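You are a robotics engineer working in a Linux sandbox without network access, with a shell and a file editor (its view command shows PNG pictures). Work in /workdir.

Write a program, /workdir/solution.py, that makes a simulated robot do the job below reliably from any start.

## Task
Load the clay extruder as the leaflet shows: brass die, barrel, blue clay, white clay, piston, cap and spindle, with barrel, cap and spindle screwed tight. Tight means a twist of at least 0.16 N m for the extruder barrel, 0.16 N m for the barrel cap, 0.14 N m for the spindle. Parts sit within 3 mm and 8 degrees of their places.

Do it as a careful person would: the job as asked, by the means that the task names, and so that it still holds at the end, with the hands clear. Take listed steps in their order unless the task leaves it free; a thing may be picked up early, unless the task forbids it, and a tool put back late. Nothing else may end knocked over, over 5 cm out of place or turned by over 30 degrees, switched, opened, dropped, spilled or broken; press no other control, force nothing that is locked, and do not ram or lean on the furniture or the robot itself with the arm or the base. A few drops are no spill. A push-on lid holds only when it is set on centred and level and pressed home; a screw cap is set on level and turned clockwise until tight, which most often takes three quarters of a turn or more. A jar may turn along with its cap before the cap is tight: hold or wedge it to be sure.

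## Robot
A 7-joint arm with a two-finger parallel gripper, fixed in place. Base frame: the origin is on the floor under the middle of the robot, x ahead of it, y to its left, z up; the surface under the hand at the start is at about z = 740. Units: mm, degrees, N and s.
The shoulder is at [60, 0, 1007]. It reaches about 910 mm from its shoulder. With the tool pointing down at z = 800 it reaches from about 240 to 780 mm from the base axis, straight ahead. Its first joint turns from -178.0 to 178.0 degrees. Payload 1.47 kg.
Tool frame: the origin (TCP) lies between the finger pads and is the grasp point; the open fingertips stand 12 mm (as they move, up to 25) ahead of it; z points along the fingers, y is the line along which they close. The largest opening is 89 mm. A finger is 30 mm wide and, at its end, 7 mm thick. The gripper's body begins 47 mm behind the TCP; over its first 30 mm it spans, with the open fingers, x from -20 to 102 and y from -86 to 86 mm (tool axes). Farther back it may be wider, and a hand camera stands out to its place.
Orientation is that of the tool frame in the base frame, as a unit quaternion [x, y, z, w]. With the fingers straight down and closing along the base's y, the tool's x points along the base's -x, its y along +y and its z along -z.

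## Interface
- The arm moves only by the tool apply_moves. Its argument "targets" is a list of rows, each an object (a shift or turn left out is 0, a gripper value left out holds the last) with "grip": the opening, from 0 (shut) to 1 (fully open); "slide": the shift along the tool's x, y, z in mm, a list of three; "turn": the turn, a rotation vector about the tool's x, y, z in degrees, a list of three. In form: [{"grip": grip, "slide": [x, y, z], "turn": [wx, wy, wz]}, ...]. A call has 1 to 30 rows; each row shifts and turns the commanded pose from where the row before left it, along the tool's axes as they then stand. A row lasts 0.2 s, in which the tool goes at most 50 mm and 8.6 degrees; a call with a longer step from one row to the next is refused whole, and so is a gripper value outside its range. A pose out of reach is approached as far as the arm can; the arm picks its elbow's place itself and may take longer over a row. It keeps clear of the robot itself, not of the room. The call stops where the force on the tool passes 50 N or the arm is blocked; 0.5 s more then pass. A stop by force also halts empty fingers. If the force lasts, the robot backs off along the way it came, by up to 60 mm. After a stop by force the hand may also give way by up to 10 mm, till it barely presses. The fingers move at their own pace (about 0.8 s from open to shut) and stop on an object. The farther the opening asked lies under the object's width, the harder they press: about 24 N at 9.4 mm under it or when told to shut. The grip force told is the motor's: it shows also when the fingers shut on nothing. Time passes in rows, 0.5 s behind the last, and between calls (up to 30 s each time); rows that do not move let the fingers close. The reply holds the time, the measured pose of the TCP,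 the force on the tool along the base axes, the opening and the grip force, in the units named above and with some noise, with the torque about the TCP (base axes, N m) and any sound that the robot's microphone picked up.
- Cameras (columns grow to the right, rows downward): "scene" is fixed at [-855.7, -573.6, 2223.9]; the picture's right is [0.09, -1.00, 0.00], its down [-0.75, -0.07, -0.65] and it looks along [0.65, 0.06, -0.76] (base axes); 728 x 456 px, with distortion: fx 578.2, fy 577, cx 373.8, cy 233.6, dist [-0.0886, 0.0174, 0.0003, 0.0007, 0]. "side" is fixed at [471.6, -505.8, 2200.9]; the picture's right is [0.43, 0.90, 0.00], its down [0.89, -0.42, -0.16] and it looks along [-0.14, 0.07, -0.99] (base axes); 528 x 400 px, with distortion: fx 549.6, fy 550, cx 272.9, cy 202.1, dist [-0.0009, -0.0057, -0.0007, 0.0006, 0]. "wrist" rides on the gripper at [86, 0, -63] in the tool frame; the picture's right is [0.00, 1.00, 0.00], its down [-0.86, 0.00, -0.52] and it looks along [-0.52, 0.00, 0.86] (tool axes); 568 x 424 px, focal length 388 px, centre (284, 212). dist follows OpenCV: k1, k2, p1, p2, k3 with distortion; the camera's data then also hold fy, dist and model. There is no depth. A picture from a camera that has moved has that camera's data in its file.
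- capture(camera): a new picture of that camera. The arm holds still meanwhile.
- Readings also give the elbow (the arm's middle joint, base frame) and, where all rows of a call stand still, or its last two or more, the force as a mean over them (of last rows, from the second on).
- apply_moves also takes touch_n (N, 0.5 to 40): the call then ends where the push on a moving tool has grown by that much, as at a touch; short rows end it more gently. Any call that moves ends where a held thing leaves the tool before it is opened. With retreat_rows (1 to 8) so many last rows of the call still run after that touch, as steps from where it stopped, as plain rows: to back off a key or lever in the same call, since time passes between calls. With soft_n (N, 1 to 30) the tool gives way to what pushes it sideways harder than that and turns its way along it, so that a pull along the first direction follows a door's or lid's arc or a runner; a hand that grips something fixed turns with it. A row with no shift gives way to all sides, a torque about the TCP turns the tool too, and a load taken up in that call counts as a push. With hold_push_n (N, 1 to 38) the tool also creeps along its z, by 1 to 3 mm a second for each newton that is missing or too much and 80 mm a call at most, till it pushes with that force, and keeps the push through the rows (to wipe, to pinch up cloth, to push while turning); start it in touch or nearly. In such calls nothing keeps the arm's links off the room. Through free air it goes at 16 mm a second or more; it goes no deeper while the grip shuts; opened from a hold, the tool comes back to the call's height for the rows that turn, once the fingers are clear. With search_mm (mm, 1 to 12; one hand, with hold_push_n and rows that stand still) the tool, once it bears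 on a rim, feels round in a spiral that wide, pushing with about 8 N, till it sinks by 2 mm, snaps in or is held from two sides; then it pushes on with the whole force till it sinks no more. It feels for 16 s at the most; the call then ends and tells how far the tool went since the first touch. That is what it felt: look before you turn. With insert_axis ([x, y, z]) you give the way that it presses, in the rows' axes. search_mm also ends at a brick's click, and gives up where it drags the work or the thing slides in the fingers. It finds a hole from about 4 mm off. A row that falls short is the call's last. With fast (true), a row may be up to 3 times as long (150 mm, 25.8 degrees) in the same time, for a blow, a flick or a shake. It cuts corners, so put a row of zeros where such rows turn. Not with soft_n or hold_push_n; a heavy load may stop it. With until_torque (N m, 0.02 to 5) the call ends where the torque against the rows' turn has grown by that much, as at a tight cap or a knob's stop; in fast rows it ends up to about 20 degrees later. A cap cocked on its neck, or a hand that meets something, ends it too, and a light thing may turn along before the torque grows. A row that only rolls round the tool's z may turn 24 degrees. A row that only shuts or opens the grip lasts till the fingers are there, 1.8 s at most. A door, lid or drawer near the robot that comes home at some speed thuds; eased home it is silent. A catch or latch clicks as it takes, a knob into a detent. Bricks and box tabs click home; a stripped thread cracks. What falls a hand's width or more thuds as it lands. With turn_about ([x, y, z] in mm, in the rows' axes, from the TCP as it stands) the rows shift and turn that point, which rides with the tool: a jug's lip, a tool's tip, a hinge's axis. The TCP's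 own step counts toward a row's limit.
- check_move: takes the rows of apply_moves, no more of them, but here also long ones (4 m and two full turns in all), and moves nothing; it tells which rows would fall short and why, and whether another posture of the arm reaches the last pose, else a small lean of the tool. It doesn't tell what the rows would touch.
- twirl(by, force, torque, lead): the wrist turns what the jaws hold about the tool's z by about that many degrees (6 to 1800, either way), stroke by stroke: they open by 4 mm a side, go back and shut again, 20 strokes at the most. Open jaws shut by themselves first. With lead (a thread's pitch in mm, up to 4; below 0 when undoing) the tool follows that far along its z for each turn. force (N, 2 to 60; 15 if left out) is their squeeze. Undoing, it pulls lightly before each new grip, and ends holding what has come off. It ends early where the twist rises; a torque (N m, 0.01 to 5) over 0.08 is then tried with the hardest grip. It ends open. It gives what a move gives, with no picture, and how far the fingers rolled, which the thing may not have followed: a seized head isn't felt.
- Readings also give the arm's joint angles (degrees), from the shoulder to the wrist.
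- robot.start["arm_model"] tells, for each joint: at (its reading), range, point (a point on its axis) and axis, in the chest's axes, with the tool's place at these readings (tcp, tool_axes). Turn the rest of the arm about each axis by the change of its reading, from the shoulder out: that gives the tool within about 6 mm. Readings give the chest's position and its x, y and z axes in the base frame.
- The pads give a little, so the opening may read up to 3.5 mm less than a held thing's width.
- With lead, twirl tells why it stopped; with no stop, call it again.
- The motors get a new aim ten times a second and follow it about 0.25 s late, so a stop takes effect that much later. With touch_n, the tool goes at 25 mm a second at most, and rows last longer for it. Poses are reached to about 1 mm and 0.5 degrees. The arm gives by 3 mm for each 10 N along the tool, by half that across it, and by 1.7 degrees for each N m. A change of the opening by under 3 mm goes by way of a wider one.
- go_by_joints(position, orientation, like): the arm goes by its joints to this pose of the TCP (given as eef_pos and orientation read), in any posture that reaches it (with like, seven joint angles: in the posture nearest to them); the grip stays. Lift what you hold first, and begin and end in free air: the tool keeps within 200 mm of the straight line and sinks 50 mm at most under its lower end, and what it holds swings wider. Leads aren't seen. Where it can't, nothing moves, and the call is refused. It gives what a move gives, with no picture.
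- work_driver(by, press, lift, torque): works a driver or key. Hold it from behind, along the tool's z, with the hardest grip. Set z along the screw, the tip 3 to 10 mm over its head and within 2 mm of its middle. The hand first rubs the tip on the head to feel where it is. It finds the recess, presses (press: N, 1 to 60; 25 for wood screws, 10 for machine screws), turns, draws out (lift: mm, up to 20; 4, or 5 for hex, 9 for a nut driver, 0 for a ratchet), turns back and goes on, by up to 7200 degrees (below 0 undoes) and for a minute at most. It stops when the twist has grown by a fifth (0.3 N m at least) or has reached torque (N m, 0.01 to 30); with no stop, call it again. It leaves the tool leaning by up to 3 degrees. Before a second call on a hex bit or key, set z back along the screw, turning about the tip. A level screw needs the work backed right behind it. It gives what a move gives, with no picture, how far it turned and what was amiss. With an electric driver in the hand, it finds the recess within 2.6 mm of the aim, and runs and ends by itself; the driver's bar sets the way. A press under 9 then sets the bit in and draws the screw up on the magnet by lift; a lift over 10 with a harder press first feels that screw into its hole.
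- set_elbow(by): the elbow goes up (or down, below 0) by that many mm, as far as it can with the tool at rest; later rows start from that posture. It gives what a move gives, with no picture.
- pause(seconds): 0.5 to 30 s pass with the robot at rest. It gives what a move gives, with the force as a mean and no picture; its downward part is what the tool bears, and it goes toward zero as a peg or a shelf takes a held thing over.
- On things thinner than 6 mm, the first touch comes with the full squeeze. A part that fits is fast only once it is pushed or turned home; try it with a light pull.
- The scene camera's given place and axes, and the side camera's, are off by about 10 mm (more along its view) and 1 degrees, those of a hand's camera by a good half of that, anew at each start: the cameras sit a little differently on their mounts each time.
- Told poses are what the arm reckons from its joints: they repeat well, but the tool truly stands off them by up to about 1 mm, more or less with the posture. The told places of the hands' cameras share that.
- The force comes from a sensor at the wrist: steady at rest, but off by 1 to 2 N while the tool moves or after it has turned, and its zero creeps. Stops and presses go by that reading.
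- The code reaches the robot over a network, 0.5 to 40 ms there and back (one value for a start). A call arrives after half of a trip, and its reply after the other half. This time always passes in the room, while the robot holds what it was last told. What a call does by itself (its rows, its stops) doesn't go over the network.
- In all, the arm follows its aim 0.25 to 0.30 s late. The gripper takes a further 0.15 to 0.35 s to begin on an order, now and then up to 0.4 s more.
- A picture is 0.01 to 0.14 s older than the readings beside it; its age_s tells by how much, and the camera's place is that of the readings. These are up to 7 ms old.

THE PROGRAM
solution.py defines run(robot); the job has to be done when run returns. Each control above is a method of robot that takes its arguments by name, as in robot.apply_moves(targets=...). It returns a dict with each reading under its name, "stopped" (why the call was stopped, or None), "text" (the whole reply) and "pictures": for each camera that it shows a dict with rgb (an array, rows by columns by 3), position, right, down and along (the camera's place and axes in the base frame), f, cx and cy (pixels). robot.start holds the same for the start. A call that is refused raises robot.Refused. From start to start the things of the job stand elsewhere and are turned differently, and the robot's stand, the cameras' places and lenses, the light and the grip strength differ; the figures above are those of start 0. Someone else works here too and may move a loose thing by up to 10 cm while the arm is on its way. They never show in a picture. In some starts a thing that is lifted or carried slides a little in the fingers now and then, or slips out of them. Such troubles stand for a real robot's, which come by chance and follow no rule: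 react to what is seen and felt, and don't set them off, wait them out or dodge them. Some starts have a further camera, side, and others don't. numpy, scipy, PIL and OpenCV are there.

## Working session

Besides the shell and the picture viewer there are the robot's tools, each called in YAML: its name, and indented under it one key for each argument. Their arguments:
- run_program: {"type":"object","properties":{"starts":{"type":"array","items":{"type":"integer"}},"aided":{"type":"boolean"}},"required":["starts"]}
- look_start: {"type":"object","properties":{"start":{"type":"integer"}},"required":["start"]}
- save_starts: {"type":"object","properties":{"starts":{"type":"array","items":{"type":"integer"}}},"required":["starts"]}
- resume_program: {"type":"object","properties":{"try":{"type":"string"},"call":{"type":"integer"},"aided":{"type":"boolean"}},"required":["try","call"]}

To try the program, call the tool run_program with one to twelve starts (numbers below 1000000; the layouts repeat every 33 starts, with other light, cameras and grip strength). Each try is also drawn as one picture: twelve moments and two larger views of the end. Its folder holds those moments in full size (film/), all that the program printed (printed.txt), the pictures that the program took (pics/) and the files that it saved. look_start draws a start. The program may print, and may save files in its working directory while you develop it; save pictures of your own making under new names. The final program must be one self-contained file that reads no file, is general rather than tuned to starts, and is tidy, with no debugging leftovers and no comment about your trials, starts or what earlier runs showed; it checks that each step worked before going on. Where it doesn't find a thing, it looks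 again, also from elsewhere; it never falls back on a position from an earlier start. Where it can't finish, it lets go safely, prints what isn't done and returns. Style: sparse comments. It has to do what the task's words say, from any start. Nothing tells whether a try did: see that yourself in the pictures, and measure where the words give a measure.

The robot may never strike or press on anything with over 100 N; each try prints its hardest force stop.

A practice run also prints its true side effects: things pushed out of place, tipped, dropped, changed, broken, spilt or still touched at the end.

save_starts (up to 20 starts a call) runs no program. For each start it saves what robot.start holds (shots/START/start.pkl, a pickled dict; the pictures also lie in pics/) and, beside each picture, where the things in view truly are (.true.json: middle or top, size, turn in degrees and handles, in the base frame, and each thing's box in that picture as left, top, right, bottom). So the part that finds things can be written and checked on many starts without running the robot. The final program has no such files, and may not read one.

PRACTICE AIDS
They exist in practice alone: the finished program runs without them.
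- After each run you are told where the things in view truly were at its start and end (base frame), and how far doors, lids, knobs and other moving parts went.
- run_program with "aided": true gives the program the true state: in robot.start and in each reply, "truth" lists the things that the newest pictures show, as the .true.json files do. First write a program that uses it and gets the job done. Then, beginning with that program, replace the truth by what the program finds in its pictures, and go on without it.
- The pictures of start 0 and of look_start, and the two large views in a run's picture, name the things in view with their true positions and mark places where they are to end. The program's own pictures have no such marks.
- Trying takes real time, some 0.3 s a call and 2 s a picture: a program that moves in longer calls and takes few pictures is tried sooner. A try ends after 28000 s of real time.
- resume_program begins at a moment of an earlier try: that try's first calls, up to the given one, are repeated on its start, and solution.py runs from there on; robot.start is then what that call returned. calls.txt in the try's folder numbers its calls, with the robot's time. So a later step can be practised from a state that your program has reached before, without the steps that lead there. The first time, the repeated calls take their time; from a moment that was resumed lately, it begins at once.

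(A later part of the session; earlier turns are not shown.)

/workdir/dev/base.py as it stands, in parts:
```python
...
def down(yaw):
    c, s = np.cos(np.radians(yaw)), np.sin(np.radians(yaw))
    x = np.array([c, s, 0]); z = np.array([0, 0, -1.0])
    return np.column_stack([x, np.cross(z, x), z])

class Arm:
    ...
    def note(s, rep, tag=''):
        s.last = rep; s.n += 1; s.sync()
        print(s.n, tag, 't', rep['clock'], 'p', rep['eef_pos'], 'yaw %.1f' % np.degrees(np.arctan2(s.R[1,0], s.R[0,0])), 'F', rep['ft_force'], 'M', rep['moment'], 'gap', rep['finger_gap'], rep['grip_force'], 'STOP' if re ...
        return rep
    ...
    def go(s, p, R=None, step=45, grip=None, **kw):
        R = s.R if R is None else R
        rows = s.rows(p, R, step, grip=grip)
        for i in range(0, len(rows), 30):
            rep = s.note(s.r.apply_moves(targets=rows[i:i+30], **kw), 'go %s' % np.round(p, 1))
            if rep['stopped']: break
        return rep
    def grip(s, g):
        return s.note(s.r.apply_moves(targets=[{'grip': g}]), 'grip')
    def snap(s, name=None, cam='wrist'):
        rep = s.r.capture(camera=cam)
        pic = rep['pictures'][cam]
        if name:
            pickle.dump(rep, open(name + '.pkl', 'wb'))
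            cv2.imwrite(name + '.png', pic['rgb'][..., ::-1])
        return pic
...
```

run_program:
  starts: [0]
  aided: true

```text
start 0: the program ran to its end; ended at 60 s after 63 calls; force stops 0; side effects: none; picture: runs/003_start0/film.png
truly, at the start (base frame, mm): brass die middle [545.0, -170.0, 774.0], turned -123.0 degrees; blue clay slug middle [147.0, -578.0, 753.0], turned 19.0 degrees; white clay slug middle [264.0, -420.0, 753.0], turned 57.0 degrees; piston middle [652.0, -251.0, 751.0], turned -67.0 degrees; extruder barrel middle [538.0, -466.0, 792.0], turned -28.0 degrees; barrel cap middle [295.0, -258.0, 755.0], turned -50.0 degrees; spindle middle [361.0, -171.0, 763.0], turned 138.0 degrees; black die middle [518.0, -212.0, 774.0], turned -123.0 degrees; leaflet middle [200.0, -740.0, 873.0], turned -136.0 degrees; die rack middle [532.0, -191.0, 758.0], turned -123.0 degrees
truly, at the end (base frame, mm): brass die middle [545.0, -170.0, 774.0], turned -123.0 degrees; blue clay slug middle [147.0, -578.0, 753.0], turned 19.0 degrees; white clay slug middle [264.0, -420.0, 753.0], turned 57.0 degrees; piston middle [652.0, -251.0, 751.0], turned -67.0 degrees; extruder barrel middle [538.0, -466.0, 792.0], turned -28.0 degrees; barrel cap middle [295.0, -258.0, 755.0], turned -50.0 degrees; spindle middle [361.0, -171.0, 763.0], turned 138.0 degrees; black die middle [518.0, -212.0, 774.0], turned -123.0 degrees; leaflet middle [200.0, -740.0, 873.0], turned -136.0 degrees; die rack middle [532.0, -191.0, 758.0], turned -123.0 degrees; steel die middle [573.0, -128.0, 774.0], turned -123.0 degrees
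[-0.03, 0.07, 0.05] gap 88.8 0.0   []
28 go [ 586.  -170.   857.7] t 35.9 p [585.9, -170.6, 858.9] yaw -179.8 F [0.4, 0.2, -0.2] M [-0.04, 0.04, 0.04] gap 88.8 0.0   []
29 go [ 585.9 -170.6  960. ] t 37.2 p [585.6, -170.6, 959.9] yaw -179.9 F [0.0, -0.1, -0.2] M [0.0, 0.01, 0.01] gap 88.8 0.1   []
30 go [ 650.2 -251.   960. ] t 39.3 p [650.9, -248.4, 959.6] yaw 179.8 F [0.0, 0.0, 0.6] M [-0.02, 0.0, 0.0] gap 88.8 0.0   []
31 go [ 650.2 -251.   844.6] t 41.3 p [650.0, -253.8, 845.2] yaw -179.7 F [-0.8, 0.2, 0.0] M [-0.03, -0.11, 0.0] gap 88.8 0.1   []
32 go [ 650.  -253.8  960. ] t 42.5 p [650.3, -252.5, 959.5] yaw -179.7 F [-0.4, 0.2, -0.1] M [-0.03, -0.05, 0.0] gap 88.8 0.1   []
33 go [ 693. -251.  960.] t 43.5 p [662.9, -252.7, 960.9] yaw -179.7 F [-0.2, 0.2, 0.1] M [-0.03, -0.05, 0.01] gap 88.8 0.0   []
34 go [ 693.  -251.   833.7] t 44.4 p [663.3, -251.9, 955.0] yaw -179.7 F [0.1, 0.0, 0.2] M [0.0, 0.0, 0.0] gap 88.8 0.0   []
35 go [ 663.3 -251.9  960. ] t 45.4 p [661.4, -252.0, 959.4] yaw -179.8 F [-0.1, 0.2, 0.2] M [-0.03, -0.02, 0.0] gap 88.8 0.1   []
36 go [ 536.2 -466.   960. ] t 47.2 p [538.0, -464.7, 960.7] yaw -179.9 F [0.2, 0.7, 0.9] M [-0.09, 0.02, -0.01] gap 88.8 0.1   []
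37 go [ 536.2 -466.   912.6] t 48.3 p [534.7, -466.1, 911.9] yaw -180.0 F [0.0, 0.3, 0.2] M [-0.04, -0.01, 0.0] gap 88.8 0.1   []
38 go [ 534.7 -466.1  960. ] t 49.3 p [535.4, -466.4, 959.6] yaw 180.0 F [0.0, -0.1, 0.2] M [0.01, 0.0, 0.0] gap 88.8 0.0   []
39 go [ 579. -466.  960.] t 50.2 p [543.3, -466.3, 958.7] yaw 179.9 F [-0.1, 0.0, 0.0] M [0.0, -0.02, 0.0] gap 88.8 0.1   []
40 go [ 579.  -466.   901.7] t 51.2 p [544.1, -465.9, 957.9] yaw 179.8 F [-0.2, 0.0, 0.1] M [0.0, -0.04, -0.01] gap 88.8 0.0   []
41 go [ 544.1 -465.9  960. ] t 52.0 p [543.4, -465.3, 959.7] yaw 179.8 F [-0.1, -0.1, 0.1] M [0.0, -0.03, 0.0] gap 88.8 0.1   []
42 go [ 236.4 -420.   960. ] t 54.2 p [237.0, -419.0, 960.5] yaw -179.9 F [-0.6, 0.4, 0.0] M [-0.06, -0.09, 0.0] gap 88.8 0.1   []
43 go [ 236.4 -420.   892.4] t 55.2 p [235.5, -421.2, 892.7] yaw 180.0 F [-0.8, -0.1, -0.2] M [0.03, -0.13, 0.01] gap 88.8 0.0   []
44 go [ 235.5 -421.2  960. ] t 57.0 p [235.6, -421.7, 958.9] yaw 180.0 F [-0.3, -0.1, 0.3] M [0.0, -0.06, 0.0] gap 88.8 0.0   []
45 go [ 304.9 -420.   960. ] t 58.5 p [305.5, -419.8, 960.4] yaw 179.4 F [0.2, 0.1, -0.2] M [-0.02, 0.01, 0.02] gap 88.8 0.0   []
46 go [ 304.9 -420.   888.7] t 59.5 p [304.4, -420.2, 888.8] yaw -179.7 F [0.4, 0.3, -0.2] M [-0.07, 0.05, 0.04] gap 88.8 0.1   []
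```

```bash
cd /workdir/runs/003_start0; ls . pics; head -c 7000 printed.txt; head -20 calls.txt
```

```text
.:
barrel0.pkl
barrel0.png
barrel1.pkl
barrel1.png
calls.txt
cap0.pkl
cap0.png
cap1.pkl
cap1.png
die0.pkl
die0.png
die1.pkl
die1.png
film
film.png
leaf0.pkl
leaf0.png
leaf1.pkl
leaf1.png
pics
piston0.pkl
piston0.png
piston1.pkl
piston1.png
printed.txt
solution.py
spindle0.pkl
spindle0.png
spindle1.pkl
spindle1.png
stand0.pkl
stand0.png
stand1.pkl
stand1.png
white0.pkl
white0.png
white1.pkl
white1.png

pics:
000_scene.json
000_scene.png
000_side.json
000_side.png
000_wrist.json
000_wrist.png
002_wrist.json
002_wrist.png
004_wrist.json
004_wrist.png
006_wrist.json
006_wrist.png
012_wrist.json
012_wrist.png
017_wrist.json
017_wrist.png
021_wrist.json
021_wrist.png
026_wrist.json
026_wrist.png
031_wrist.json
031_wrist.png
035_wrist.json
035_wrist.png
040_wrist.json
040_wrist.png
045_wrist.json
045_wrist.png
050_wrist.json
050_wrist.png
054_wrist.json
054_wrist.png
059_wrist.json
059_wrist.png
063_wrist.json
063_wrist.png
068_wrist.json
068_wrist.png
073_wrist.json
073_wrist.png
['Refused', 'start']
[{'name': 'brass die', 'centre': [545.0, -170.0, 774.0], 'size': [36.0, 36.0, 24.0], 'yaw': -123.0, 'tilt': 0, 'foot_top_z': [762.0, 786.0]}, {'name': 'blue clay slug', 'centre': [147.0, -578.0, 753.0], 'size': [32.0, 32.0, 27.0], 'yaw': 19.0, 'tilt': 0, 'foot_top_z': [740.0, 767.0]}, {'name': 'white clay slug', 'centre': [264.0, -420.0, 753.0], 'size': [32.0, 32.0, 27.0], 'yaw': 57.0, 'tilt': 0, 'foot_top_z': [740.0, 767.0]}, {'name': 'piston', 'centre': [652.0, -251.0, 751.0], 'size': [32.0, 32.0, 22.0], 'yaw': -67.0, 'tilt': 0, 'foot_top_z': [740.0, 762.0]}, {'name': 'extruder barrel', 'centre': [538.0, -466.0, 792.0], 'size': [50.0, 50.0, 105.0], 'yaw': -28.0, 'tilt':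 0, 'foot_top_z': [740.0, 845.0]}, {'name': 'barrel cap', 'centre': [295.0, -258.0, 755.0], 'size': [52.0, 52.0, 30.0], 'yaw': -50.0, 'tilt': 0, 'foot_top_z': [740.0, 770.0]}, {'name': 'spindle', 'centre': [361.0, -171.0, 763.0], 'size': [51.0, 46.0, 88.0], 'yaw': 138.0, 'tilt': 90, 'foot_top_z': [739.0, 786.0]}, {'name': 'black die', 'centre': [518.0, -212.0, 774.0], 'size': [36.0, 36.0, 24.0], 'yaw': -123.0, 'tilt': 0, 'foot_top_z': [762.0, 786.0]}, {'name': 'leaflet', 'centre': [200.0, -740.0, 873.0], 'size': [420.0, 193.0, 265.0], 'yaw': -136.0, 'tilt': 0, 'foot_top_z': [740.0, 1005.0]}, {'name': 'die rack', 'centre': [532.0, -191.0, 758.0], 'size': [210.0, 52.0, 36.0], 'yaw': -123.0, 'tilt': 0, 'foot_top_z': [740.0, 776.0]}]
dict_keys(['stopped', 'text', 'clock', 'eef_pos', 'orientation', 'ft_force', 'moment', 'finger_gap', 'grip_force', 'joint angles', 'elbow', 'chest position', 'chest axes', 'truth', 'pictures', 'arm_model'])
1 go [ 293.2 -398.5 1049.7] t 0.9 p [292.7, -398.8, 1050.4] yaw 180.0 F [-0.1, 0.1, 0.1] M [-0.02, -0.01, 0.01] gap 88.8 0.1   []
clock: 0.9
eef_pos: [292.7, -398.8, 1050.4]
orientation: [0.0, 1.0, 0.0, 0.0]
ft_force: [-0.1, 0.1, 0.1]
moment: [-0.02, -0.01, 0.01]
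finger_gap: 88.8
grip_force: 0.1
joint angles: [-59.7, -3.5, -0.1, 107.2, 0.0, 76.3, 120.3]
elbow: [76.8, -30.1, 1303.0]
joints allow a turn about the tool's z of: [50.0, -290.0]
chest position: [-0.2, 0.1, 1006.9]
chest axes: [[1.0, 0.0, 0.0], [0.0, 1.0, 0.0], [0.0, 0.0, 1.0]]
dict_keys(['stopped', 'text', 'clock', 'eef_pos', 'orientation', 'ft_force', 'moment', 'finger_gap', 'grip_force', 'joint angles', 'elbow', "joints allow a turn about the tool's z of", 'chest position', 'chest axes', 'truth', 'pictures'])
taken
dict_keys(['stopped', 'text', 'taken', 'truth', 'pictures'])
[[-0.65276534  0.7193398   0.23758716]
 [ 0.6759583   0.69465837 -0.2460287 ]
 [-0.34202014  0.         -0.93969262]]
2 go [ 136.4 -559.  1050.5] t 3.1 p [136.1, -558.7, 1049.9] yaw 133.8 F [0.2, 1.3, -0.1] M [-0.18, 0.05, -0.07] gap 88.8 0.1   []
3 go [  21.3 -670.1 1050.5] t 4.8 p [21.6, -670.5, 1050.0] yaw 134.1 F [0.2, 1.1, 0.0] M [-0.14, 0.04, -0.06] gap 88.8 0.1   []
4 go [ 293 -398 1000] t 7.2 p [292.2, -397.9, 1000.2] yaw -179.9 F [0.0, 0.0, 0.3] M [0.01, 0.0, 0.02] gap 88.8 0.1   []
5 go [ 292.2 -397.9  960. ] t 8.0 p [292.9, -397.6, 960.8] yaw -179.9 F [-0.1, -0.6, -0.3] M [0.09, -0.03, -0.01] gap 88.8 0.0   []
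6 go [ 301.2 -381.   960. ] t 8.7 p [301.8, -381.1, 959.4] yaw -179.9 F [-0.1, 0.0, 0.1] M [0.01, -0.01, 0.0] gap 88.8 0.1   []
7 go [ 301.2 -381.   887.6] t 9.7 p [301.2, -381.1, 888.1] yaw -179.9 F [-0.5, 0.0, 0.4] M [-0.01, -0.07, -0.01] gap 88.8 0.0   []
8 go [ 301.2 -381.1  960. ] t 10.7 p [300.9, -379.9, 959.0] yaw -179.9 F [0.0, -0.2, -0.4] M [0.02, 0.0, -0.01] gap 88.8 0.0   []
9 go [ 344. -381.  960.] t 12.2 p [344.5, -381.4, 960.6] yaw 179.5 F [0.3, 0.4, -0.4] M [-0.07, 0.05, 0.05] gap 88.8 0.0   []
10 go [ 344.  -381.   876.7] t 13.2 p [344.2, -381.8, 877.5] yaw -179.8 F [0.4, -0.2, 0.1] M [0.01, 0.03, 0.0] gap 88.8 0.0   []
11 go [ 344.2 -381.8  960. ] t 14.2 p [343.7, -381.4, 959.2] yaw -179.7 F [0.3, 0.4, -0.9] M [-0.07, 0.07, 0.04] gap 88.8 0.1   []
12 go [ 293.2 -258.   960. ] t 15.8 p [293.5, -258.1, 959.8] yaw -179.9 F [-0.1, 0.0, 0.4] M [-0.01, -0.02, 0.01] gap 88.8 0.1   []
13 go [ 293.2 -258.   852.6] t 16.9 p [293.0, -257.8, 852.5] yaw -179.9 F [-0.2, -0.2, 0.5] M [0.01, -0.02, 0.0] gap 88.8 0.2   []
14 go [ 293.  -257.8  960. ] t 18.1 p [292.9, -257.3, 960.8] yaw -179.9 F [-0.1, 0.1, -0.2] M [-0.03, -0.02, 0.0] gap 88.8 0.1   []
15 go [ 336. -258.  960.] t 19.5 p [335.4, -258.7, 959.8] yaw 179.7 F [0.3, 0.4, -0.2] M [-0.06, 0.04, 0.04] gap 88.8 0.1   []
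16 go [ 336.  -258.   841.7] t 20.7 p [336.3, -257.8, 842.0] yaw -180.0 F [0.5, 0.2, -0.3] M [-0.04, 0.04, 0.04] gap 88.8 0.0   []
17 go [ 336.3 -257.8  960. ] t 21.9 p [335.8, -257.5, 959.8] yaw -179.7 F [0.6, 0.0, -0.2] M [-0.03, 0.08, 0.01] gap 88.8 0.1   []
18 go [ 359.2 -171.   960. ] t 23.3 p [359.3, -170.9, 959.8] yaw 179.9 F [0.1, -0.2, 0.2] M [0.01, 0.0, 0.01] gap 88.8 0.1   []
19 go [ 359.2 -171.   845.6] t 24.4 p [359.3, -171.2, 845.2] yaw 179.9 F [-0.2, 0.0, 0.5] M [0.0, -0.04, 0.01] gap 88.8 0.1   []
20 go [ 359.3 -171.2  960. ] t 25.7 p [358.1, -170.7, 960.0] yaw 179.9 F [-0.6, 0.0, 0.3] M [0.0, -0.06, 0.01] gap 88.8 0.2   []
21 go [ 402. -171.  960.] t 27.1 p [402.9, -171.2, 960.6] yaw 179.8 F [0.1, 0.6, -0.3] M [-0.09, 0.01, 0.06] gap 88.8 0.0   []
22 go [ 402.  -171.   834.7] t 28.2 p [401.3, -169.3, 834.1] yaw -179.8 F [0.5, 0.6, -0.1] M [-0.07, 0.05, 0.04] gap 88.8 0.0   []
23 go [ 401.3 -169.3  960. ] t 29.4 p [400.6, -169.9, 960.6] yaw -179.7 F [0.1, 0.4, -0.3] M [-0.06, 0.03, 0.04] gap 88.8 0.1   []
24 go [ 543.2 -170.   960. ] t 30.8 p [543.4, -170.6, 959.3] yaw 179.9 F [-0.4, -0.1, 0.5] M [0.0, -0.09, 0.0] gap 88.8 0.0   []
25 go [ 543.2 -170.   868.6] t 32.0 p [544.7, -169.9, 868.7] yaw 179.9 F [-0.3, 0.2, 0.7] M [-0.05, -0.05, 0.01] gap 88.8 0.1   []
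26 go [ 544.7 -169.9  960. ] t 33.2 p [543.2, -169.9, 959.5] yaw 179.9 F [-0.3, 0.0, 0.5] M [-0.02, -0.04, -0.01] gap 88.8 0.0   []
27 go [ 586. -170.  960.] t 34.8 p [586.0, -169.7, 958.8] yaw -179.9 F [0.3, 0.2, -0.6] M [-0.03, 0.07, 0.05] gap 88.8 0.0   []
28 go [ 586.  -170.   857.7] t 35.9 p [585.9, -170.6, 858.9] yaw -179.8 F [0.4, 0.2, -0.2] M [-0.04, 0.04, 0.04] gap 88.8 0.0   []
29 go [ 585.9 -170.6  960. ] t 37.2 p [585.6, -170.6, 959.9] yaw -179.9 F [0.0, -0.1, -0.2] M [0.0, 0.01, 0.01] gap 88.8 0.1   []
30 go [ 650.2 -251.   960. ] t 39.3 p [650.9, -248.4, 959.6] yaw 179.8 F [0.0, 0.0, 0.6] M [-0.02, 0.0, 0.0] gap 88.8 0.0   []
31 go [ 650.2 -251.   844.6] t 41.3 p [650.0, -253.8, 845.2] yaw -179.7 F [-0.8, 0.2, 0.0] M [-0.03, -0.11, 0.0] gap 88.8 0.1   []
32 go [ 650.  -253.8  960. ] t 42.5 p [650.3, -252.5, 959.5] yaw -179.7 F [-0.4, 0.2, -0.1] M [-0.03, -0.05, 0.0] gap 88.8 0.1   []
33 go [ 693. -251.  960.] t 43.5 p [662.9, -252.7, 960.9] yaw -179.7 F [-0.2, 0.2, 0.1] M [-0.03, -0.05, 0.01] gap 88.8 0.0   []
34 go [ 693.  -251.   833.7] t 44.4 p [663.3, -251.9, 955.0] yaw -179.7 F [0.1, 0.0, 0.2] M [0.0, 0.0, 0.0] gap 88.8 0.0   []
35 go [ 663.3 -251.9  960. ] t 45.4 p [661.4, -252.0, 959.4] yaw -179.8 F [-0.1, 0.2, 0.2] M [-0.03, -0.02, 0.0] g1 0.9 s apply_moves
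2 1.0 s capture
3 3.1 s apply_moves
4 3.1 s capture
5 4.8 s apply_moves
6 4.8 s capture
7 7.2 s apply_moves
8 8.0 s apply_moves
9 8.7 s apply_moves
10 9.7 s apply_moves
11 9.7 s capture
12 10.7 s apply_moves
13 12.2 s apply_moves
14 13.2 s apply_moves
15 13.2 s capture
16 14.2 s apply_moves
17 15.8 s apply_moves
18 16.9 s apply_moves
19 17.0 s capture
20 18.1 s apply_moves
```

```bash
cd /workdir/runs/003_start0; python3 -c "
import cv2, numpy as np
r=lambda n: cv2.imread(n+'.png')
cv2.imwrite('../../pics/v.png',np.hstack([cv2.resize(cv2.rotate(r(n),cv2.ROTATE_180),None,fx=1.6,fy=1.6,interpolation=cv2.INTER_CUBIC) for n in ('leaf0','leaf1')]))
cv2.imwrite('../../pics/v2.png',np.vstack([np.hstack([r(n+k) for n in ('stand','cap','spindle')]) for k in '01']))
cv2.imwrite('../../pics/v3.png',np.vstack([np.hstack([r(n+k) for n in ('die','piston','barrel')]) for k in '01']))
"
```

```text
(no output)
```

View /workdir/pics/v.png

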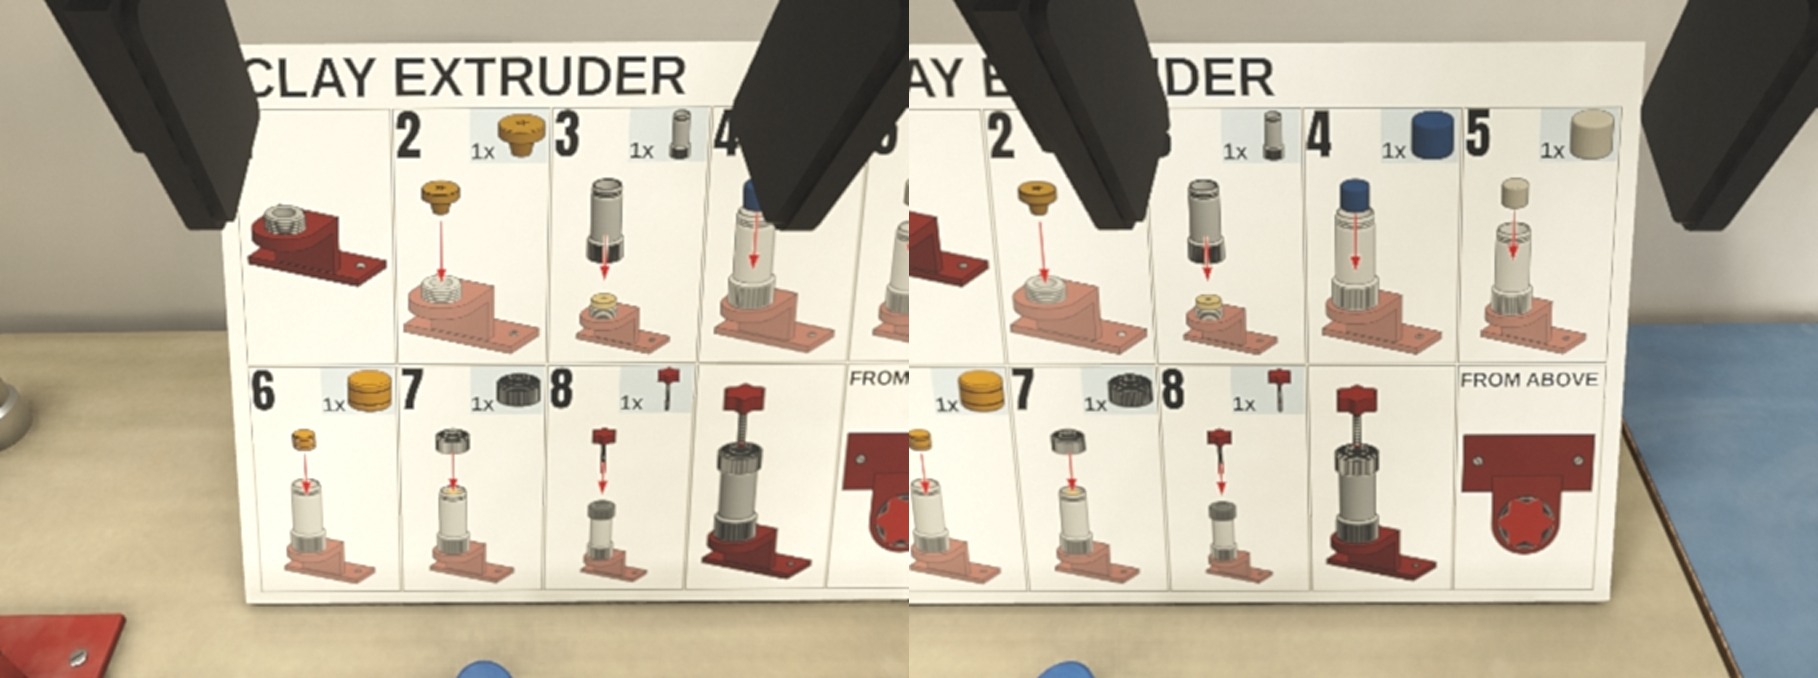

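View /workdir/pics/v2.png

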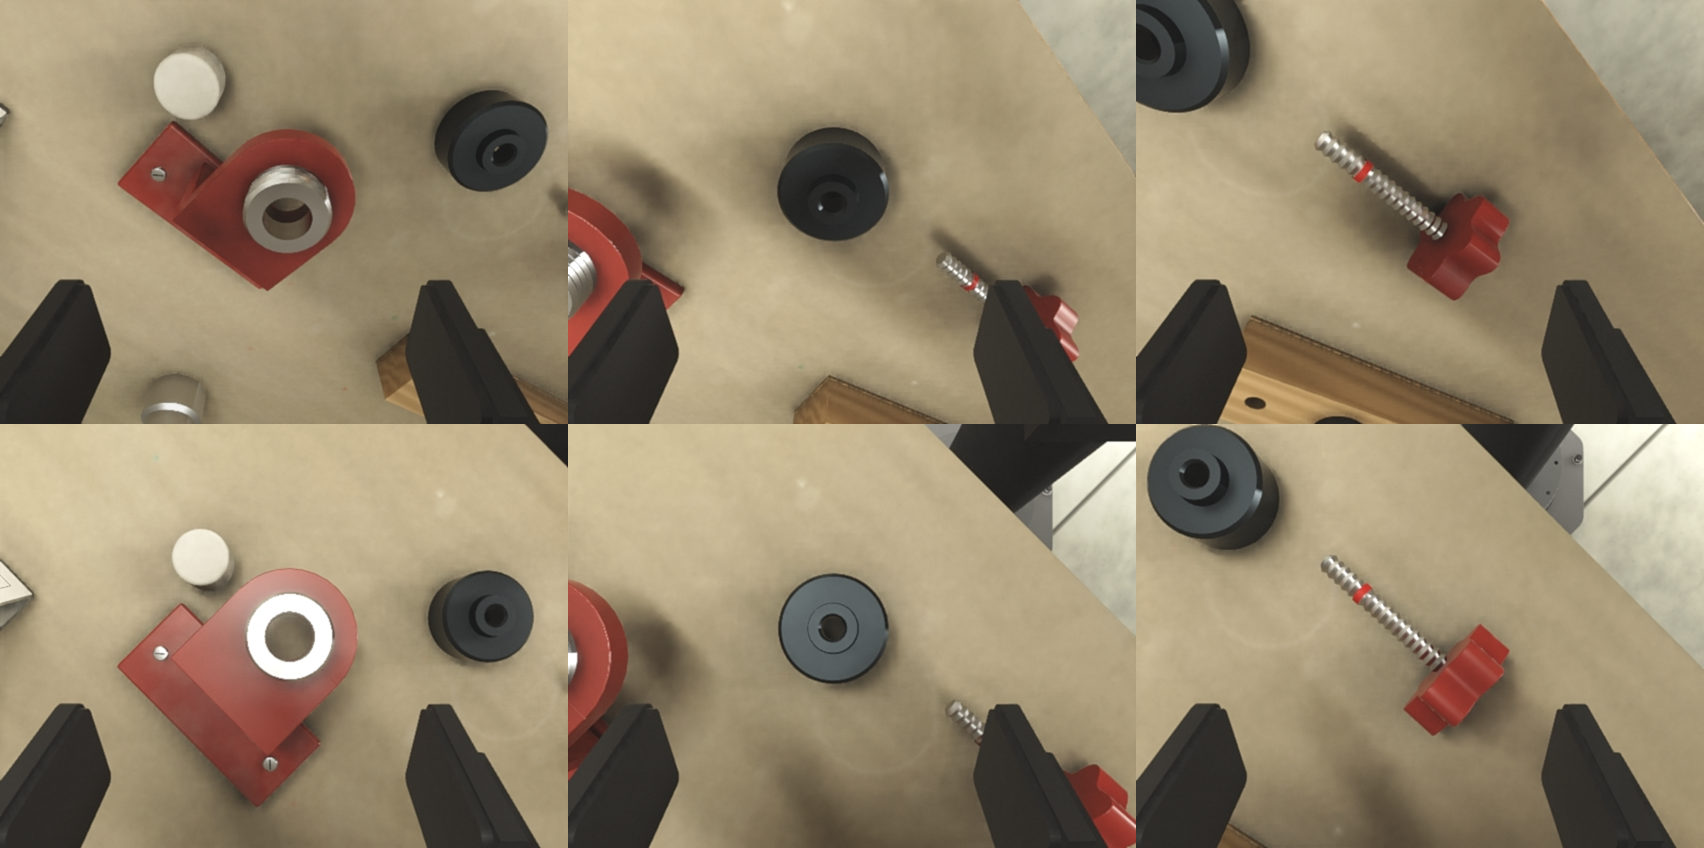

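View /workdir/pics/v3.png

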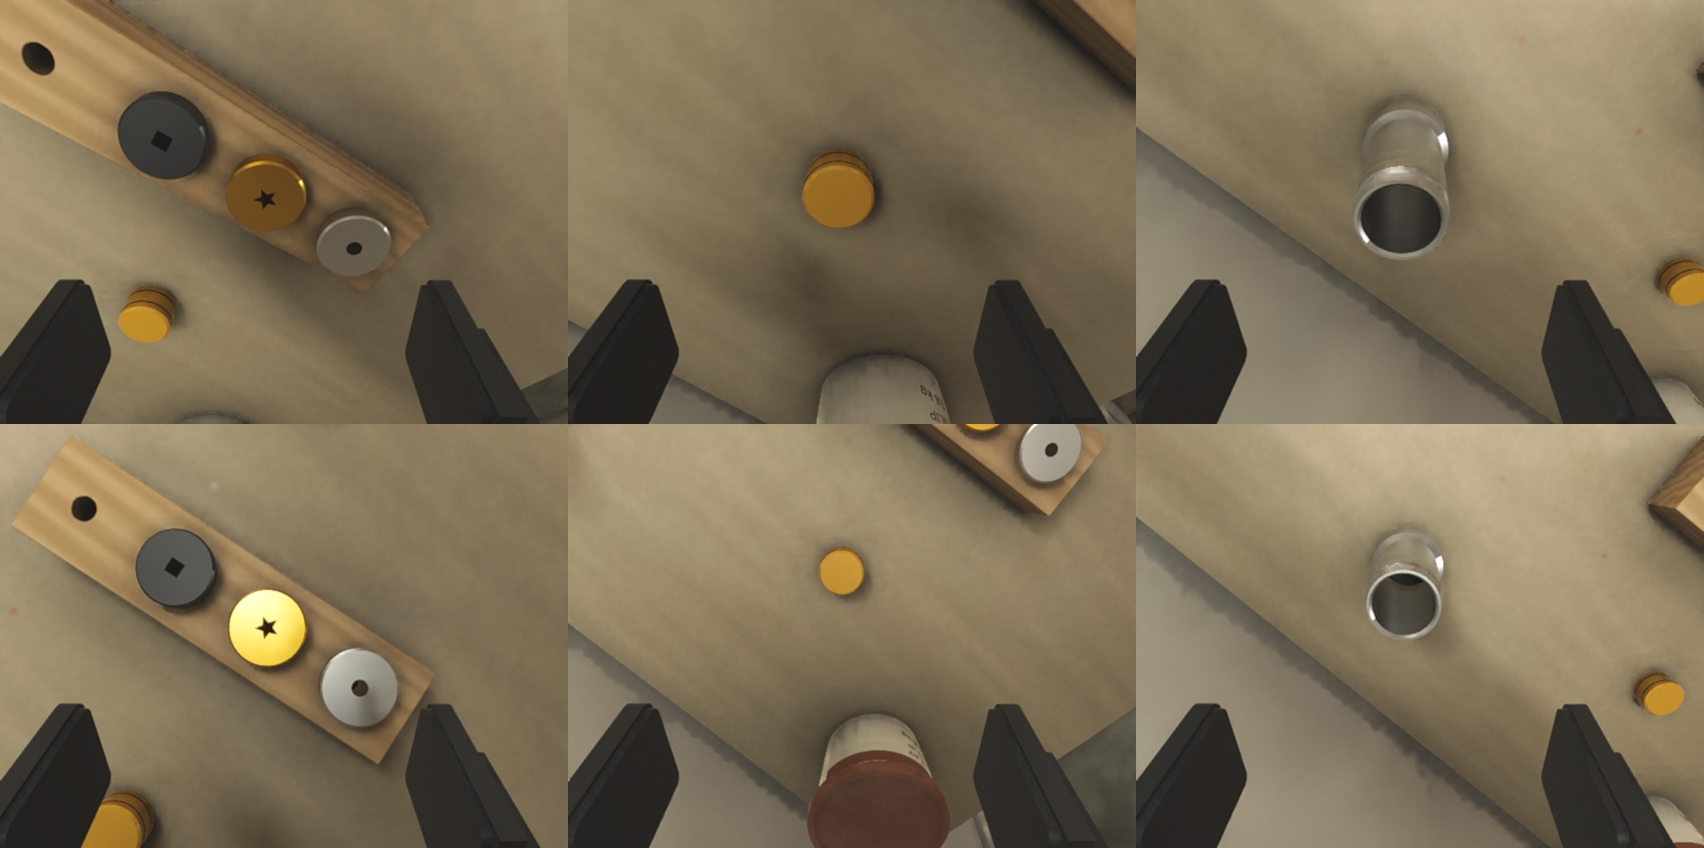

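```bash
cd /workdir/dev; cat > e2.py <<'E'
def run(robot):
    a = Arm(robot)
    cam = robot.start['pictures']['scene']
    p0 = cam['position'] + 520 * cam['along'] + np.array([0,0,-40])
    print(p0, cam['along'], cam['f'])
    az = np.degrees(np.arctan2(cam['along'][1], cam['along'][0]))
    p0 = np.array([-220., -560, 1130])
    for k, (yaw, g) in enumerate(((az+180, 1.0), (az+180, 0.45), (az+180, 0.0), (az+270, 0.45))):
        a.go(p0, down(yaw), grip=g); a.grip(g); a.snap('g%d' % k, 'scene'); a.snap('w%d' % k)
    P = np.array([100., -380, 900]); R = down(-70)
    a.go([100,-380,1100], R); a.go(P, R)
    for i in range(3): a.note(robot.pause(seconds=0.5), 'pause')
    for i in range(3): a.note(robot.apply_moves(targets=[{}]), 'zero')
    for i in range(3): a.go(P, R)
    for i in range(5): a.note(robot.apply_moves(targets=[{'slide': [0.3,0,0]}]), 'x+.3')
    for i in range(5): a.note(robot.apply_moves(targets=[{'slide': [0,0.3,0]}]), 'y+.3')
    P = np.array([-80., -620, 790])
    a.go([-80,-620,900], down(-100))
    for g in (1.0, 0.8, 0.6, 0.5, 0.4, 0.2, 0.0):
        a.go(P, down(-100), grip=g); a.grip(g)
        a.go([-80,-620,770], down(-100))
        rep = a.go([-80,-620,745], down(-100), step=1, touch_n=3)
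        a.note(robot.pause(seconds=0.5), 'pause')
    print(rep['text'])
    a.go([-80,-620,900])
    print(robot.check_move(targets=[{'slide':[500,0,0]}]))
    print(robot.check_move(targets=[{'turn':[0,0,100]}]))
E
cat base.py e2.py > ../solution.py
```

```text
(no output)
```

run_program:
  starts: [3]

```text
start 3: the program ran to its end; ended at 80 s after 76 calls; force stops 0; side effects: none; picture: runs/004_start3/film.png
truly, at the start (base frame, mm): brass die middle [472.0, -338.0, 774.0], turned -139.0 degrees; blue clay slug middle [35.0, -544.0, 753.0], turned 145.0 degrees; white clay slug middle [183.0, -535.0, 753.0], turned -32.0 degrees; piston middle [305.0, -277.0, 751.0], turned 100.0 degrees; extruder barrel middle [74.0, -467.0, 792.0], turned 148.0 degrees; barrel cap middle [479.0, -559.0, 755.0], turned -17.0 degrees; spindle middle [123.0, -604.0, 763.0], turned 130.0 degrees
truly, at the end (base frame, mm): brass die middle [472.0, -338.0, 774.0], turned -139.0 degrees; blue clay slug middle [35.0, -544.0, 753.0], turned 145.0 degrees; white clay slug middle [183.0, -535.0, 753.0], turned -32.0 degrees; piston middle [305.0, -277.0, 751.0], turned 100.0 degrees; extruder barrel middle [74.0, -467.0, 792.0], turned 148.0 degrees; barrel cap middle [479.0, -559.0, 755.0], turned -17.0 degrees; spindle middle [123.0, -604.0, 763.0], turned 130.0 degrees; leaflet middle [130.0, -870.0, 873.0], turned -131.0 degrees
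0   []
57 grip t 68.0 p [-80.1, -619.4, 789.9] yaw -99.7 F [-0.1, 0.0, 0.2] M [0.01, 0.0, 0.01] gap 18.0 0.2   []
58 go [ -80 -620  770] t 68.9 p [-79.7, -620.6, 769.9] yaw -100.2 F [0.3, 0.0, -0.2] M [0.01, 0.05, 0.01] gap 18.0 0.1   []
59 go [ -80 -620  745] t 70.8 p [-80.3, -620.6, 765.5] yaw -100.2 F [-0.1, -0.2, 0.3] M [0.0, -0.01, 0.0] gap 18.0 0.0 STOP stopped in row 7: the force on the tool changed by as much as was asked; the commanded pose now lies on the row's line, as far along as the tool got []
60 pause t 71.8 p [-80.3, -620.6, 765.5] yaw -100.2 F [0.0, 0.2, 0.3] M [-0.03, 0.0, 0.0] gap 18.0 0.1   []
61 go [ -80. -620.  790.] t 73.0 p [-79.2, -620.1, 789.5] yaw -99.7 F [-0.1, -0.2, -0.1] M [0.04, -0.01, -0.01] gap 0.0 23.1   []
62 grip t 73.8 p [-79.3, -620.1, 789.4] yaw -99.7 F [0.0, 0.0, 0.1] M [0.0, -0.01, -0.01] gap 0.0 22.4   []
63 go [ -80 -620  770] t 74.7 p [-80.3, -619.8, 770.3] yaw -100.1 F [-0.2, -0.4, -0.3] M [0.06, -0.02, -0.01] gap 0.0 23.3   []
64 go [ -80 -620  745] t 77.0 p [-80.2, -620.3, 764.6] yaw -100.2 F [-0.2, 0.6, 0.5] M [-0.03, -0.03, -0.01] gap 0.0 22.4 STOP stopped in row 9: the force on the tool changed by as much as was asked; the commanded pose now lies on the row's line, as far along as the tool got []
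65 pause t 78.0 p [-80.3, -620.4, 764.6] yaw -100.2 F [-0.2, 0.5, 0.3] M [-0.06, -0.02, 0.0] gap 0.0 22.5   []
clock: 77.0
eef_pos: [-80.2, -620.3, 764.6]
orientation: [-0.641, 0.767, 0.001, -0.001]
ft_force: [-0.2, 0.6, 0.5]
moment: [-0.03, -0.03, -0.01]
finger_gap: 0.0
grip_force: 22.4
joint angles: [-104.4, 46.2, 2.1, 83.9, -2.1, 50.0, -1.3]
elbow: [0.1, -240.0, 1171.9]
joints allow a turn about the tool's z of: [200.0, -200.0]
chest position: [0.0, -0.0, 1007.1]
chest axes: [[1.0, 0.0, 0.0], [0.0, 1.0, 0.0], [0.0, 0.0, 1.0]]
stopped in row 9: the force on the tool changed by as much as was asked; the commanded pose now lies on the row's line, as far along as the tool got
66 go [ -80 -620  900] t 79.5 p [-80.1, -619.9, 900.6] yaw -100.2 F [-0.1, 0.3, 0.1] M [-0.04, -0.02, 0.0] gap 0.0 22.5   []
{'stopped': None, 'text': 'would fall short: row 1 (row 1: the arm is stretched; short by 425.0 mm and 0.0 degrees; no clear posture reaches the last pose from here)', 'would fall short': 'row 1 (row 1: the arm is stretched; short by 425.0 mm and 0.0 degrees; no clear posture reaches the last pose from here)', 'pictures': {}}
{'stopped': None, 'text': 'every row is in reach', 'every row is in reach': '', 'pictures': {}}
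```

```bash
cd /workdir/runs/004_start3; cut -c1-150 printed.txt | sed -n 1,62p | awk '{print}' | sed 's/M \[[^]]*\]//' | cut -c1-120; python3 -c "
import cv2, numpy as np
r=lambda n: cv2.imread(n+'.png')
print(r('g0').shape)
cv2.imwrite('../../pics/v.png',np.vstack([np.hstack([r('g0'),r('g1')]),np.hstack([r('g2'),r('g3')])]))
cv2.imwrite('../../pics/v2.png',np.hstack([r('w0'),r('w1'),r('w2')]))
"
```

```text
[-181.008 -658.832 1082.056] [ 0.8246  0.1234 -0.5522] 578.2
1 go [-220. -560. 1130.] t 1.6 p [-214.9, -548.2, 1124.6] yaw -172.4 F [-0.4, 0.0, -0.2]  gap 88.8 0.0   []
2 grip t 2.3 p [-214.9, -548.1, 1124.0] yaw -172.4 F [-0.4, 0.0, 0.1]  gap 88.8 0.1   []
3 go [-220. -560. 1130.] t 3.7 p [-215.1, -548.7, 1124.4] yaw -172.2 F [-0.1, 0.1, -0.2]  gap 39.6 0.0   []
4 grip t 4.4 p [-215.1, -548.6, 1124.4] yaw -172.2 F [-0.1, 0.0, 0.1]  gap 39.6 0.0   []
5 go [-220. -560. 1130.] t 5.8 p [-215.1, -548.6, 1124.3] yaw -172.2 F [-0.3, 0.3, 0.0]  gap 0.0 22.9   []
6 grip t 6.6 p [-215.1, -548.6, 1124.3] yaw -172.2 F [-0.3, 0.4, -0.2]  gap 0.0 22.4   []
7 go [-220. -560. 1130.] t 7.8 p [-215.5, -549.2, 1123.8] yaw -153.1 F [-0.2, 0.0, 0.0]  gap 40.0 0.1   []
8 grip t 8.6 p [-215.6, -549.3, 1124.1] yaw -153.2 F [-0.4, -0.2, 0.1]  gap 40.0 0.0   []
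9 go [ 100 -380 1100] t 11.5 p [99.5, -380.0, 1099.3] yaw -70.0 F [-0.8, 0.4, -0.1]  gap 40.0 0.1   []
10 go [ 100. -380.  900.] t 13.0 p [101.5, -379.7, 900.3] yaw -70.0 F [-0.6, 0.1, 0.3]  gap 40.0 0.0   []
11 pause t 14.0 p [101.4, -379.5, 900.4] yaw -70.1 F [-0.6, 0.3, 0.2]  gap 40.0 0.0   []
12 pause t 15.1 p [101.4, -379.5, 900.4] yaw -70.1 F [-0.5, 0.4, 0.1]  gap 40.0 0.0   []
13 pause t 16.1 p [101.4, -379.5, 900.4] yaw -70.1 F [-0.6, 0.4, 0.1]  gap 40.0 0.1   []
14 zero t 16.8 p [101.4, -379.5, 900.4] yaw -70.1 F [-0.4, 0.4, 0.0]  gap 40.0 0.0   []
15 zero t 17.6 p [101.4, -379.5, 900.4] yaw -70.1 F [-0.5, 0.4, 0.1]  gap 40.0 0.1   []
16 zero t 18.3 p [101.4, -379.5, 900.4] yaw -70.1 F [-0.5, 0.4, 0.3]  gap 40.0 0.1   []
17 go [ 100. -380.  900.] t 19.0 p [100.3, -380.1, 900.5] yaw -70.1 F [-0.5, 0.1, 0.2]  gap 40.0 0.0   []
18 go [ 100. -380.  900.] t 19.8 p [99.9, -380.2, 900.0] yaw -70.0 F [-0.5, 0.4, -0.2]  gap 40.0 0.0   []
19 go [ 100. -380.  900.] t 20.5 p [99.8, -380.2, 900.0] yaw -70.0 F [-0.6, 0.1, 0.1]  gap 40.0 0.0   []
20 x+.3 t 21.3 p [99.8, -380.2, 900.0] yaw -70.0 F [-0.5, 0.1, 0.2]  gap 40.0 0.1   []
21 x+.3 t 22.0 p [99.8, -380.2, 900.0] yaw -70.0 F [-0.5, 0.1, 0.0]  gap 40.0 0.1   []
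22 x+.3 t 22.7 p [99.8, -380.2, 900.0] yaw -70.0 F [-0.7, 0.2, 0.1]  gap 40.0 0.1   []
23 x+.3 t 23.5 p [99.9, -381.2, 900.0] yaw -70.0 F [-0.3, 0.1, -0.1]  gap 40.0 0.0   []
24 x+.3 t 24.2 p [99.9, -381.1, 899.9] yaw -70.0 F [-0.4, 0.5, -0.1]  gap 40.0 0.0   []
25 y+.3 t 25.0 p [99.9, -381.1, 899.9] yaw -70.0 F [-0.6, 0.5, 0.1]  gap 40.0 0.0   []
26 y+.3 t 25.7 p [99.9, -381.1, 899.9] yaw -70.0 F [-0.6, 0.4, 0.1]  gap 40.0 0.1   []
27 y+.3 t 26.4 p [99.9, -381.1, 899.9] yaw -70.0 F [-0.5, 0.5, 0.3]  gap 40.0 0.1   []
28 y+.3 t 27.2 p [98.8, -381.4, 900.0] yaw -70.0 F [-0.5, 0.2, 0.0]  gap 40.0 0.0   []
29 y+.3 t 27.9 p [98.8, -381.4, 899.9] yaw -70.0 F [-0.6, 0.5, 0.1]  gap 40.0 0.1   []
30 go [ -80 -620  900] t 30.0 p [-79.8, -620.6, 899.4] yaw -100.0 F [-0.3, -0.1, 0.2]  gap 40.0 0.2   []
31 go [ -80. -620.  790.] t 31.9 p [-79.2, -621.1, 790.4] yaw -99.9 F [-0.2, 0.0, 0.0]  gap 88.8 0.0   []
32 grip t 33.4 p [-79.3, -621.0, 790.2] yaw -99.9 F [-0.5, -0.1, 0.1]  gap 88.8 0.1   []
33 go [ -80 -620  770] t 34.1 p [-80.3, -620.1, 769.9] yaw -99.9 F [-0.7, 0.1, 0.0]  gap 88.8 0.0   []
34 go [ -80 -620  745] t 38.8 p [-80.3, -619.7, 752.3] yaw -99.9 F [0.0, 0.5, 0.8]  gap 88.8 0.5 STOP stopped in row 21:
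35 pause t 39.8 p [-80.3, -619.7, 752.3] yaw -99.9 F [0.1, 0.2, 0.6]  gap 88.8 0.4   []
36 go [ -80. -620.  790.] t 41.1 p [-80.0, -619.9, 790.2] yaw -99.9 F [-0.2, 0.2, 0.3]  gap 70.8 0.1   []
37 grip t 41.8 p [-80.0, -619.8, 789.8] yaw -99.9 F [-0.1, 0.0, 0.1]  gap 70.8 0.1   []
38 go [ -80 -620  770] t 42.7 p [-80.5, -619.8, 770.0] yaw -100.4 F [-0.1, -0.4, -0.1]  gap 70.8 0.1   []
39 go [ -80 -620  745] t 46.3 p [-80.0, -620.1, 758.4] yaw -100.0 F [-0.1, 0.4, 0.5]  gap 70.8 0.0 STOP stopped in row 1
40 pause t 47.4 p [-80.0, -620.2, 758.4] yaw -100.0 F [0.0, 0.5, -0.1]  gap 70.8 0.2   []
41 go [ -80. -620.  790.] t 48.6 p [-79.6, -619.9, 789.7] yaw -100.0 F [-0.1, -0.2, -0.3]  gap 52.8 0.0   []
42 grip t 49.4 p [-79.5, -619.9, 789.5] yaw -100.0 F [-0.1, 0.3, 0.0]  gap 52.8 0.1   []
43 go [ -80 -620  770] t 50.3 p [-80.1, -619.9, 770.7] yaw -100.0 F [-0.2, 0.1, -0.3]  gap 52.8 0.0   []
44 go [ -80 -620  745] t 52.8 p [-80.2, -619.7, 762.4] yaw -100.0 F [0.2, 0.4, 0.8]  gap 52.8 0.5 STOP stopped in row 10
45 pause t 53.8 p [-80.2, -619.7, 762.4] yaw -100.0 F [0.4, 0.0, 0.5]  gap 52.8 0.3   []
46 go [ -80. -620.  790.] t 55.1 p [-80.3, -620.3, 790.1] yaw -100.0 F [0.2, 0.3, -0.1]  gap 44.0 0.0   []
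47 grip t 55.8 p [-80.3, -620.2, 789.8] yaw -100.0 F [0.3, 0.6, -0.2]  gap 44.0 0.0   []
48 go [ -80 -620  770] t 56.7 p [-79.9, -620.3, 770.5] yaw -100.0 F [0.5, 0.1, -0.1]  gap 44.0 0.1   []
49 go [ -80 -620  745] t 59.0 p [-80.2, -620.4, 763.7] yaw -100.0 F [-0.7, 0.2, 0.9]  gap 44.0 0.4 STOP stopped in row 9
50 pause t 60.1 p [-80.2, -620.5, 763.7] yaw -100.0 F [-0.5, 0.2, 0.4]  gap 44.0 0.1   []
51 go [ -80. -620.  790.] t 61.3 p [-79.5, -619.3, 790.2] yaw -100.1 F [-0.4, 0.2, 0.1]  gap 36.0 0.0   []
52 grip t 62.1 p [-79.5, -619.2, 790.1] yaw -100.1 F [0.0, 0.1, 0.0]  gap 36.0 0.0   []
53 go [ -80 -620  770] t 63.0 p [-79.8, -619.9, 770.0] yaw -100.2 F [-0.4, 0.3, 0.0]  gap 36.0 0.1   []
54 go [ -80 -620  745] t 65.0 p [-80.4, -620.2, 764.6] yaw -100.2 F [-0.1, -0.2, 0.6]  gap 36.0 0.1 STOP stopped in row 
55 pause t 66.0 p [-80.4, -620.1, 764.6] yaw -100.2 F [0.2, 0.0, 0.3]  gap 36.0 0.0   []
56 go [ -80. -620.  790.] t 67.3 p [-80.1, -619.5, 790.0] yaw -99.7 F [0.1, 0.3, 0.2]  gap 18.0 0.0   []
57 grip t 68.0 p [-80.1, -619.4, 789.9] yaw -99.7 F [-0.1, 0.0, 0.2]  gap 18.0 0.2   []
58 go [ -80 -620  770] t 68.9 p [-79.7, -620.6, 769.9] yaw -100.2 F [0.3, 0.0, -0.2]  gap 18.0 0.1   []
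59 go [ -80 -620  745] t 70.8 p [-80.3, -620.6, 765.5] yaw -100.2 F [-0.1, -0.2, 0.3]  gap 18.0 0.0 STOP stopped in row 
60 pause t 71.8 p [-80.3, -620.6, 765.5] yaw -100.2 F [0.0, 0.2, 0.3]  gap 18.0 0.1   []
61 go [ -80. -620.  790.] t 73.0 p [-79.2, -620.1, 789.5] yaw -99.7 F [-0.1, -0.2, -0.1]  gap 0.0 23.1   []
(456, 728, 3)
```

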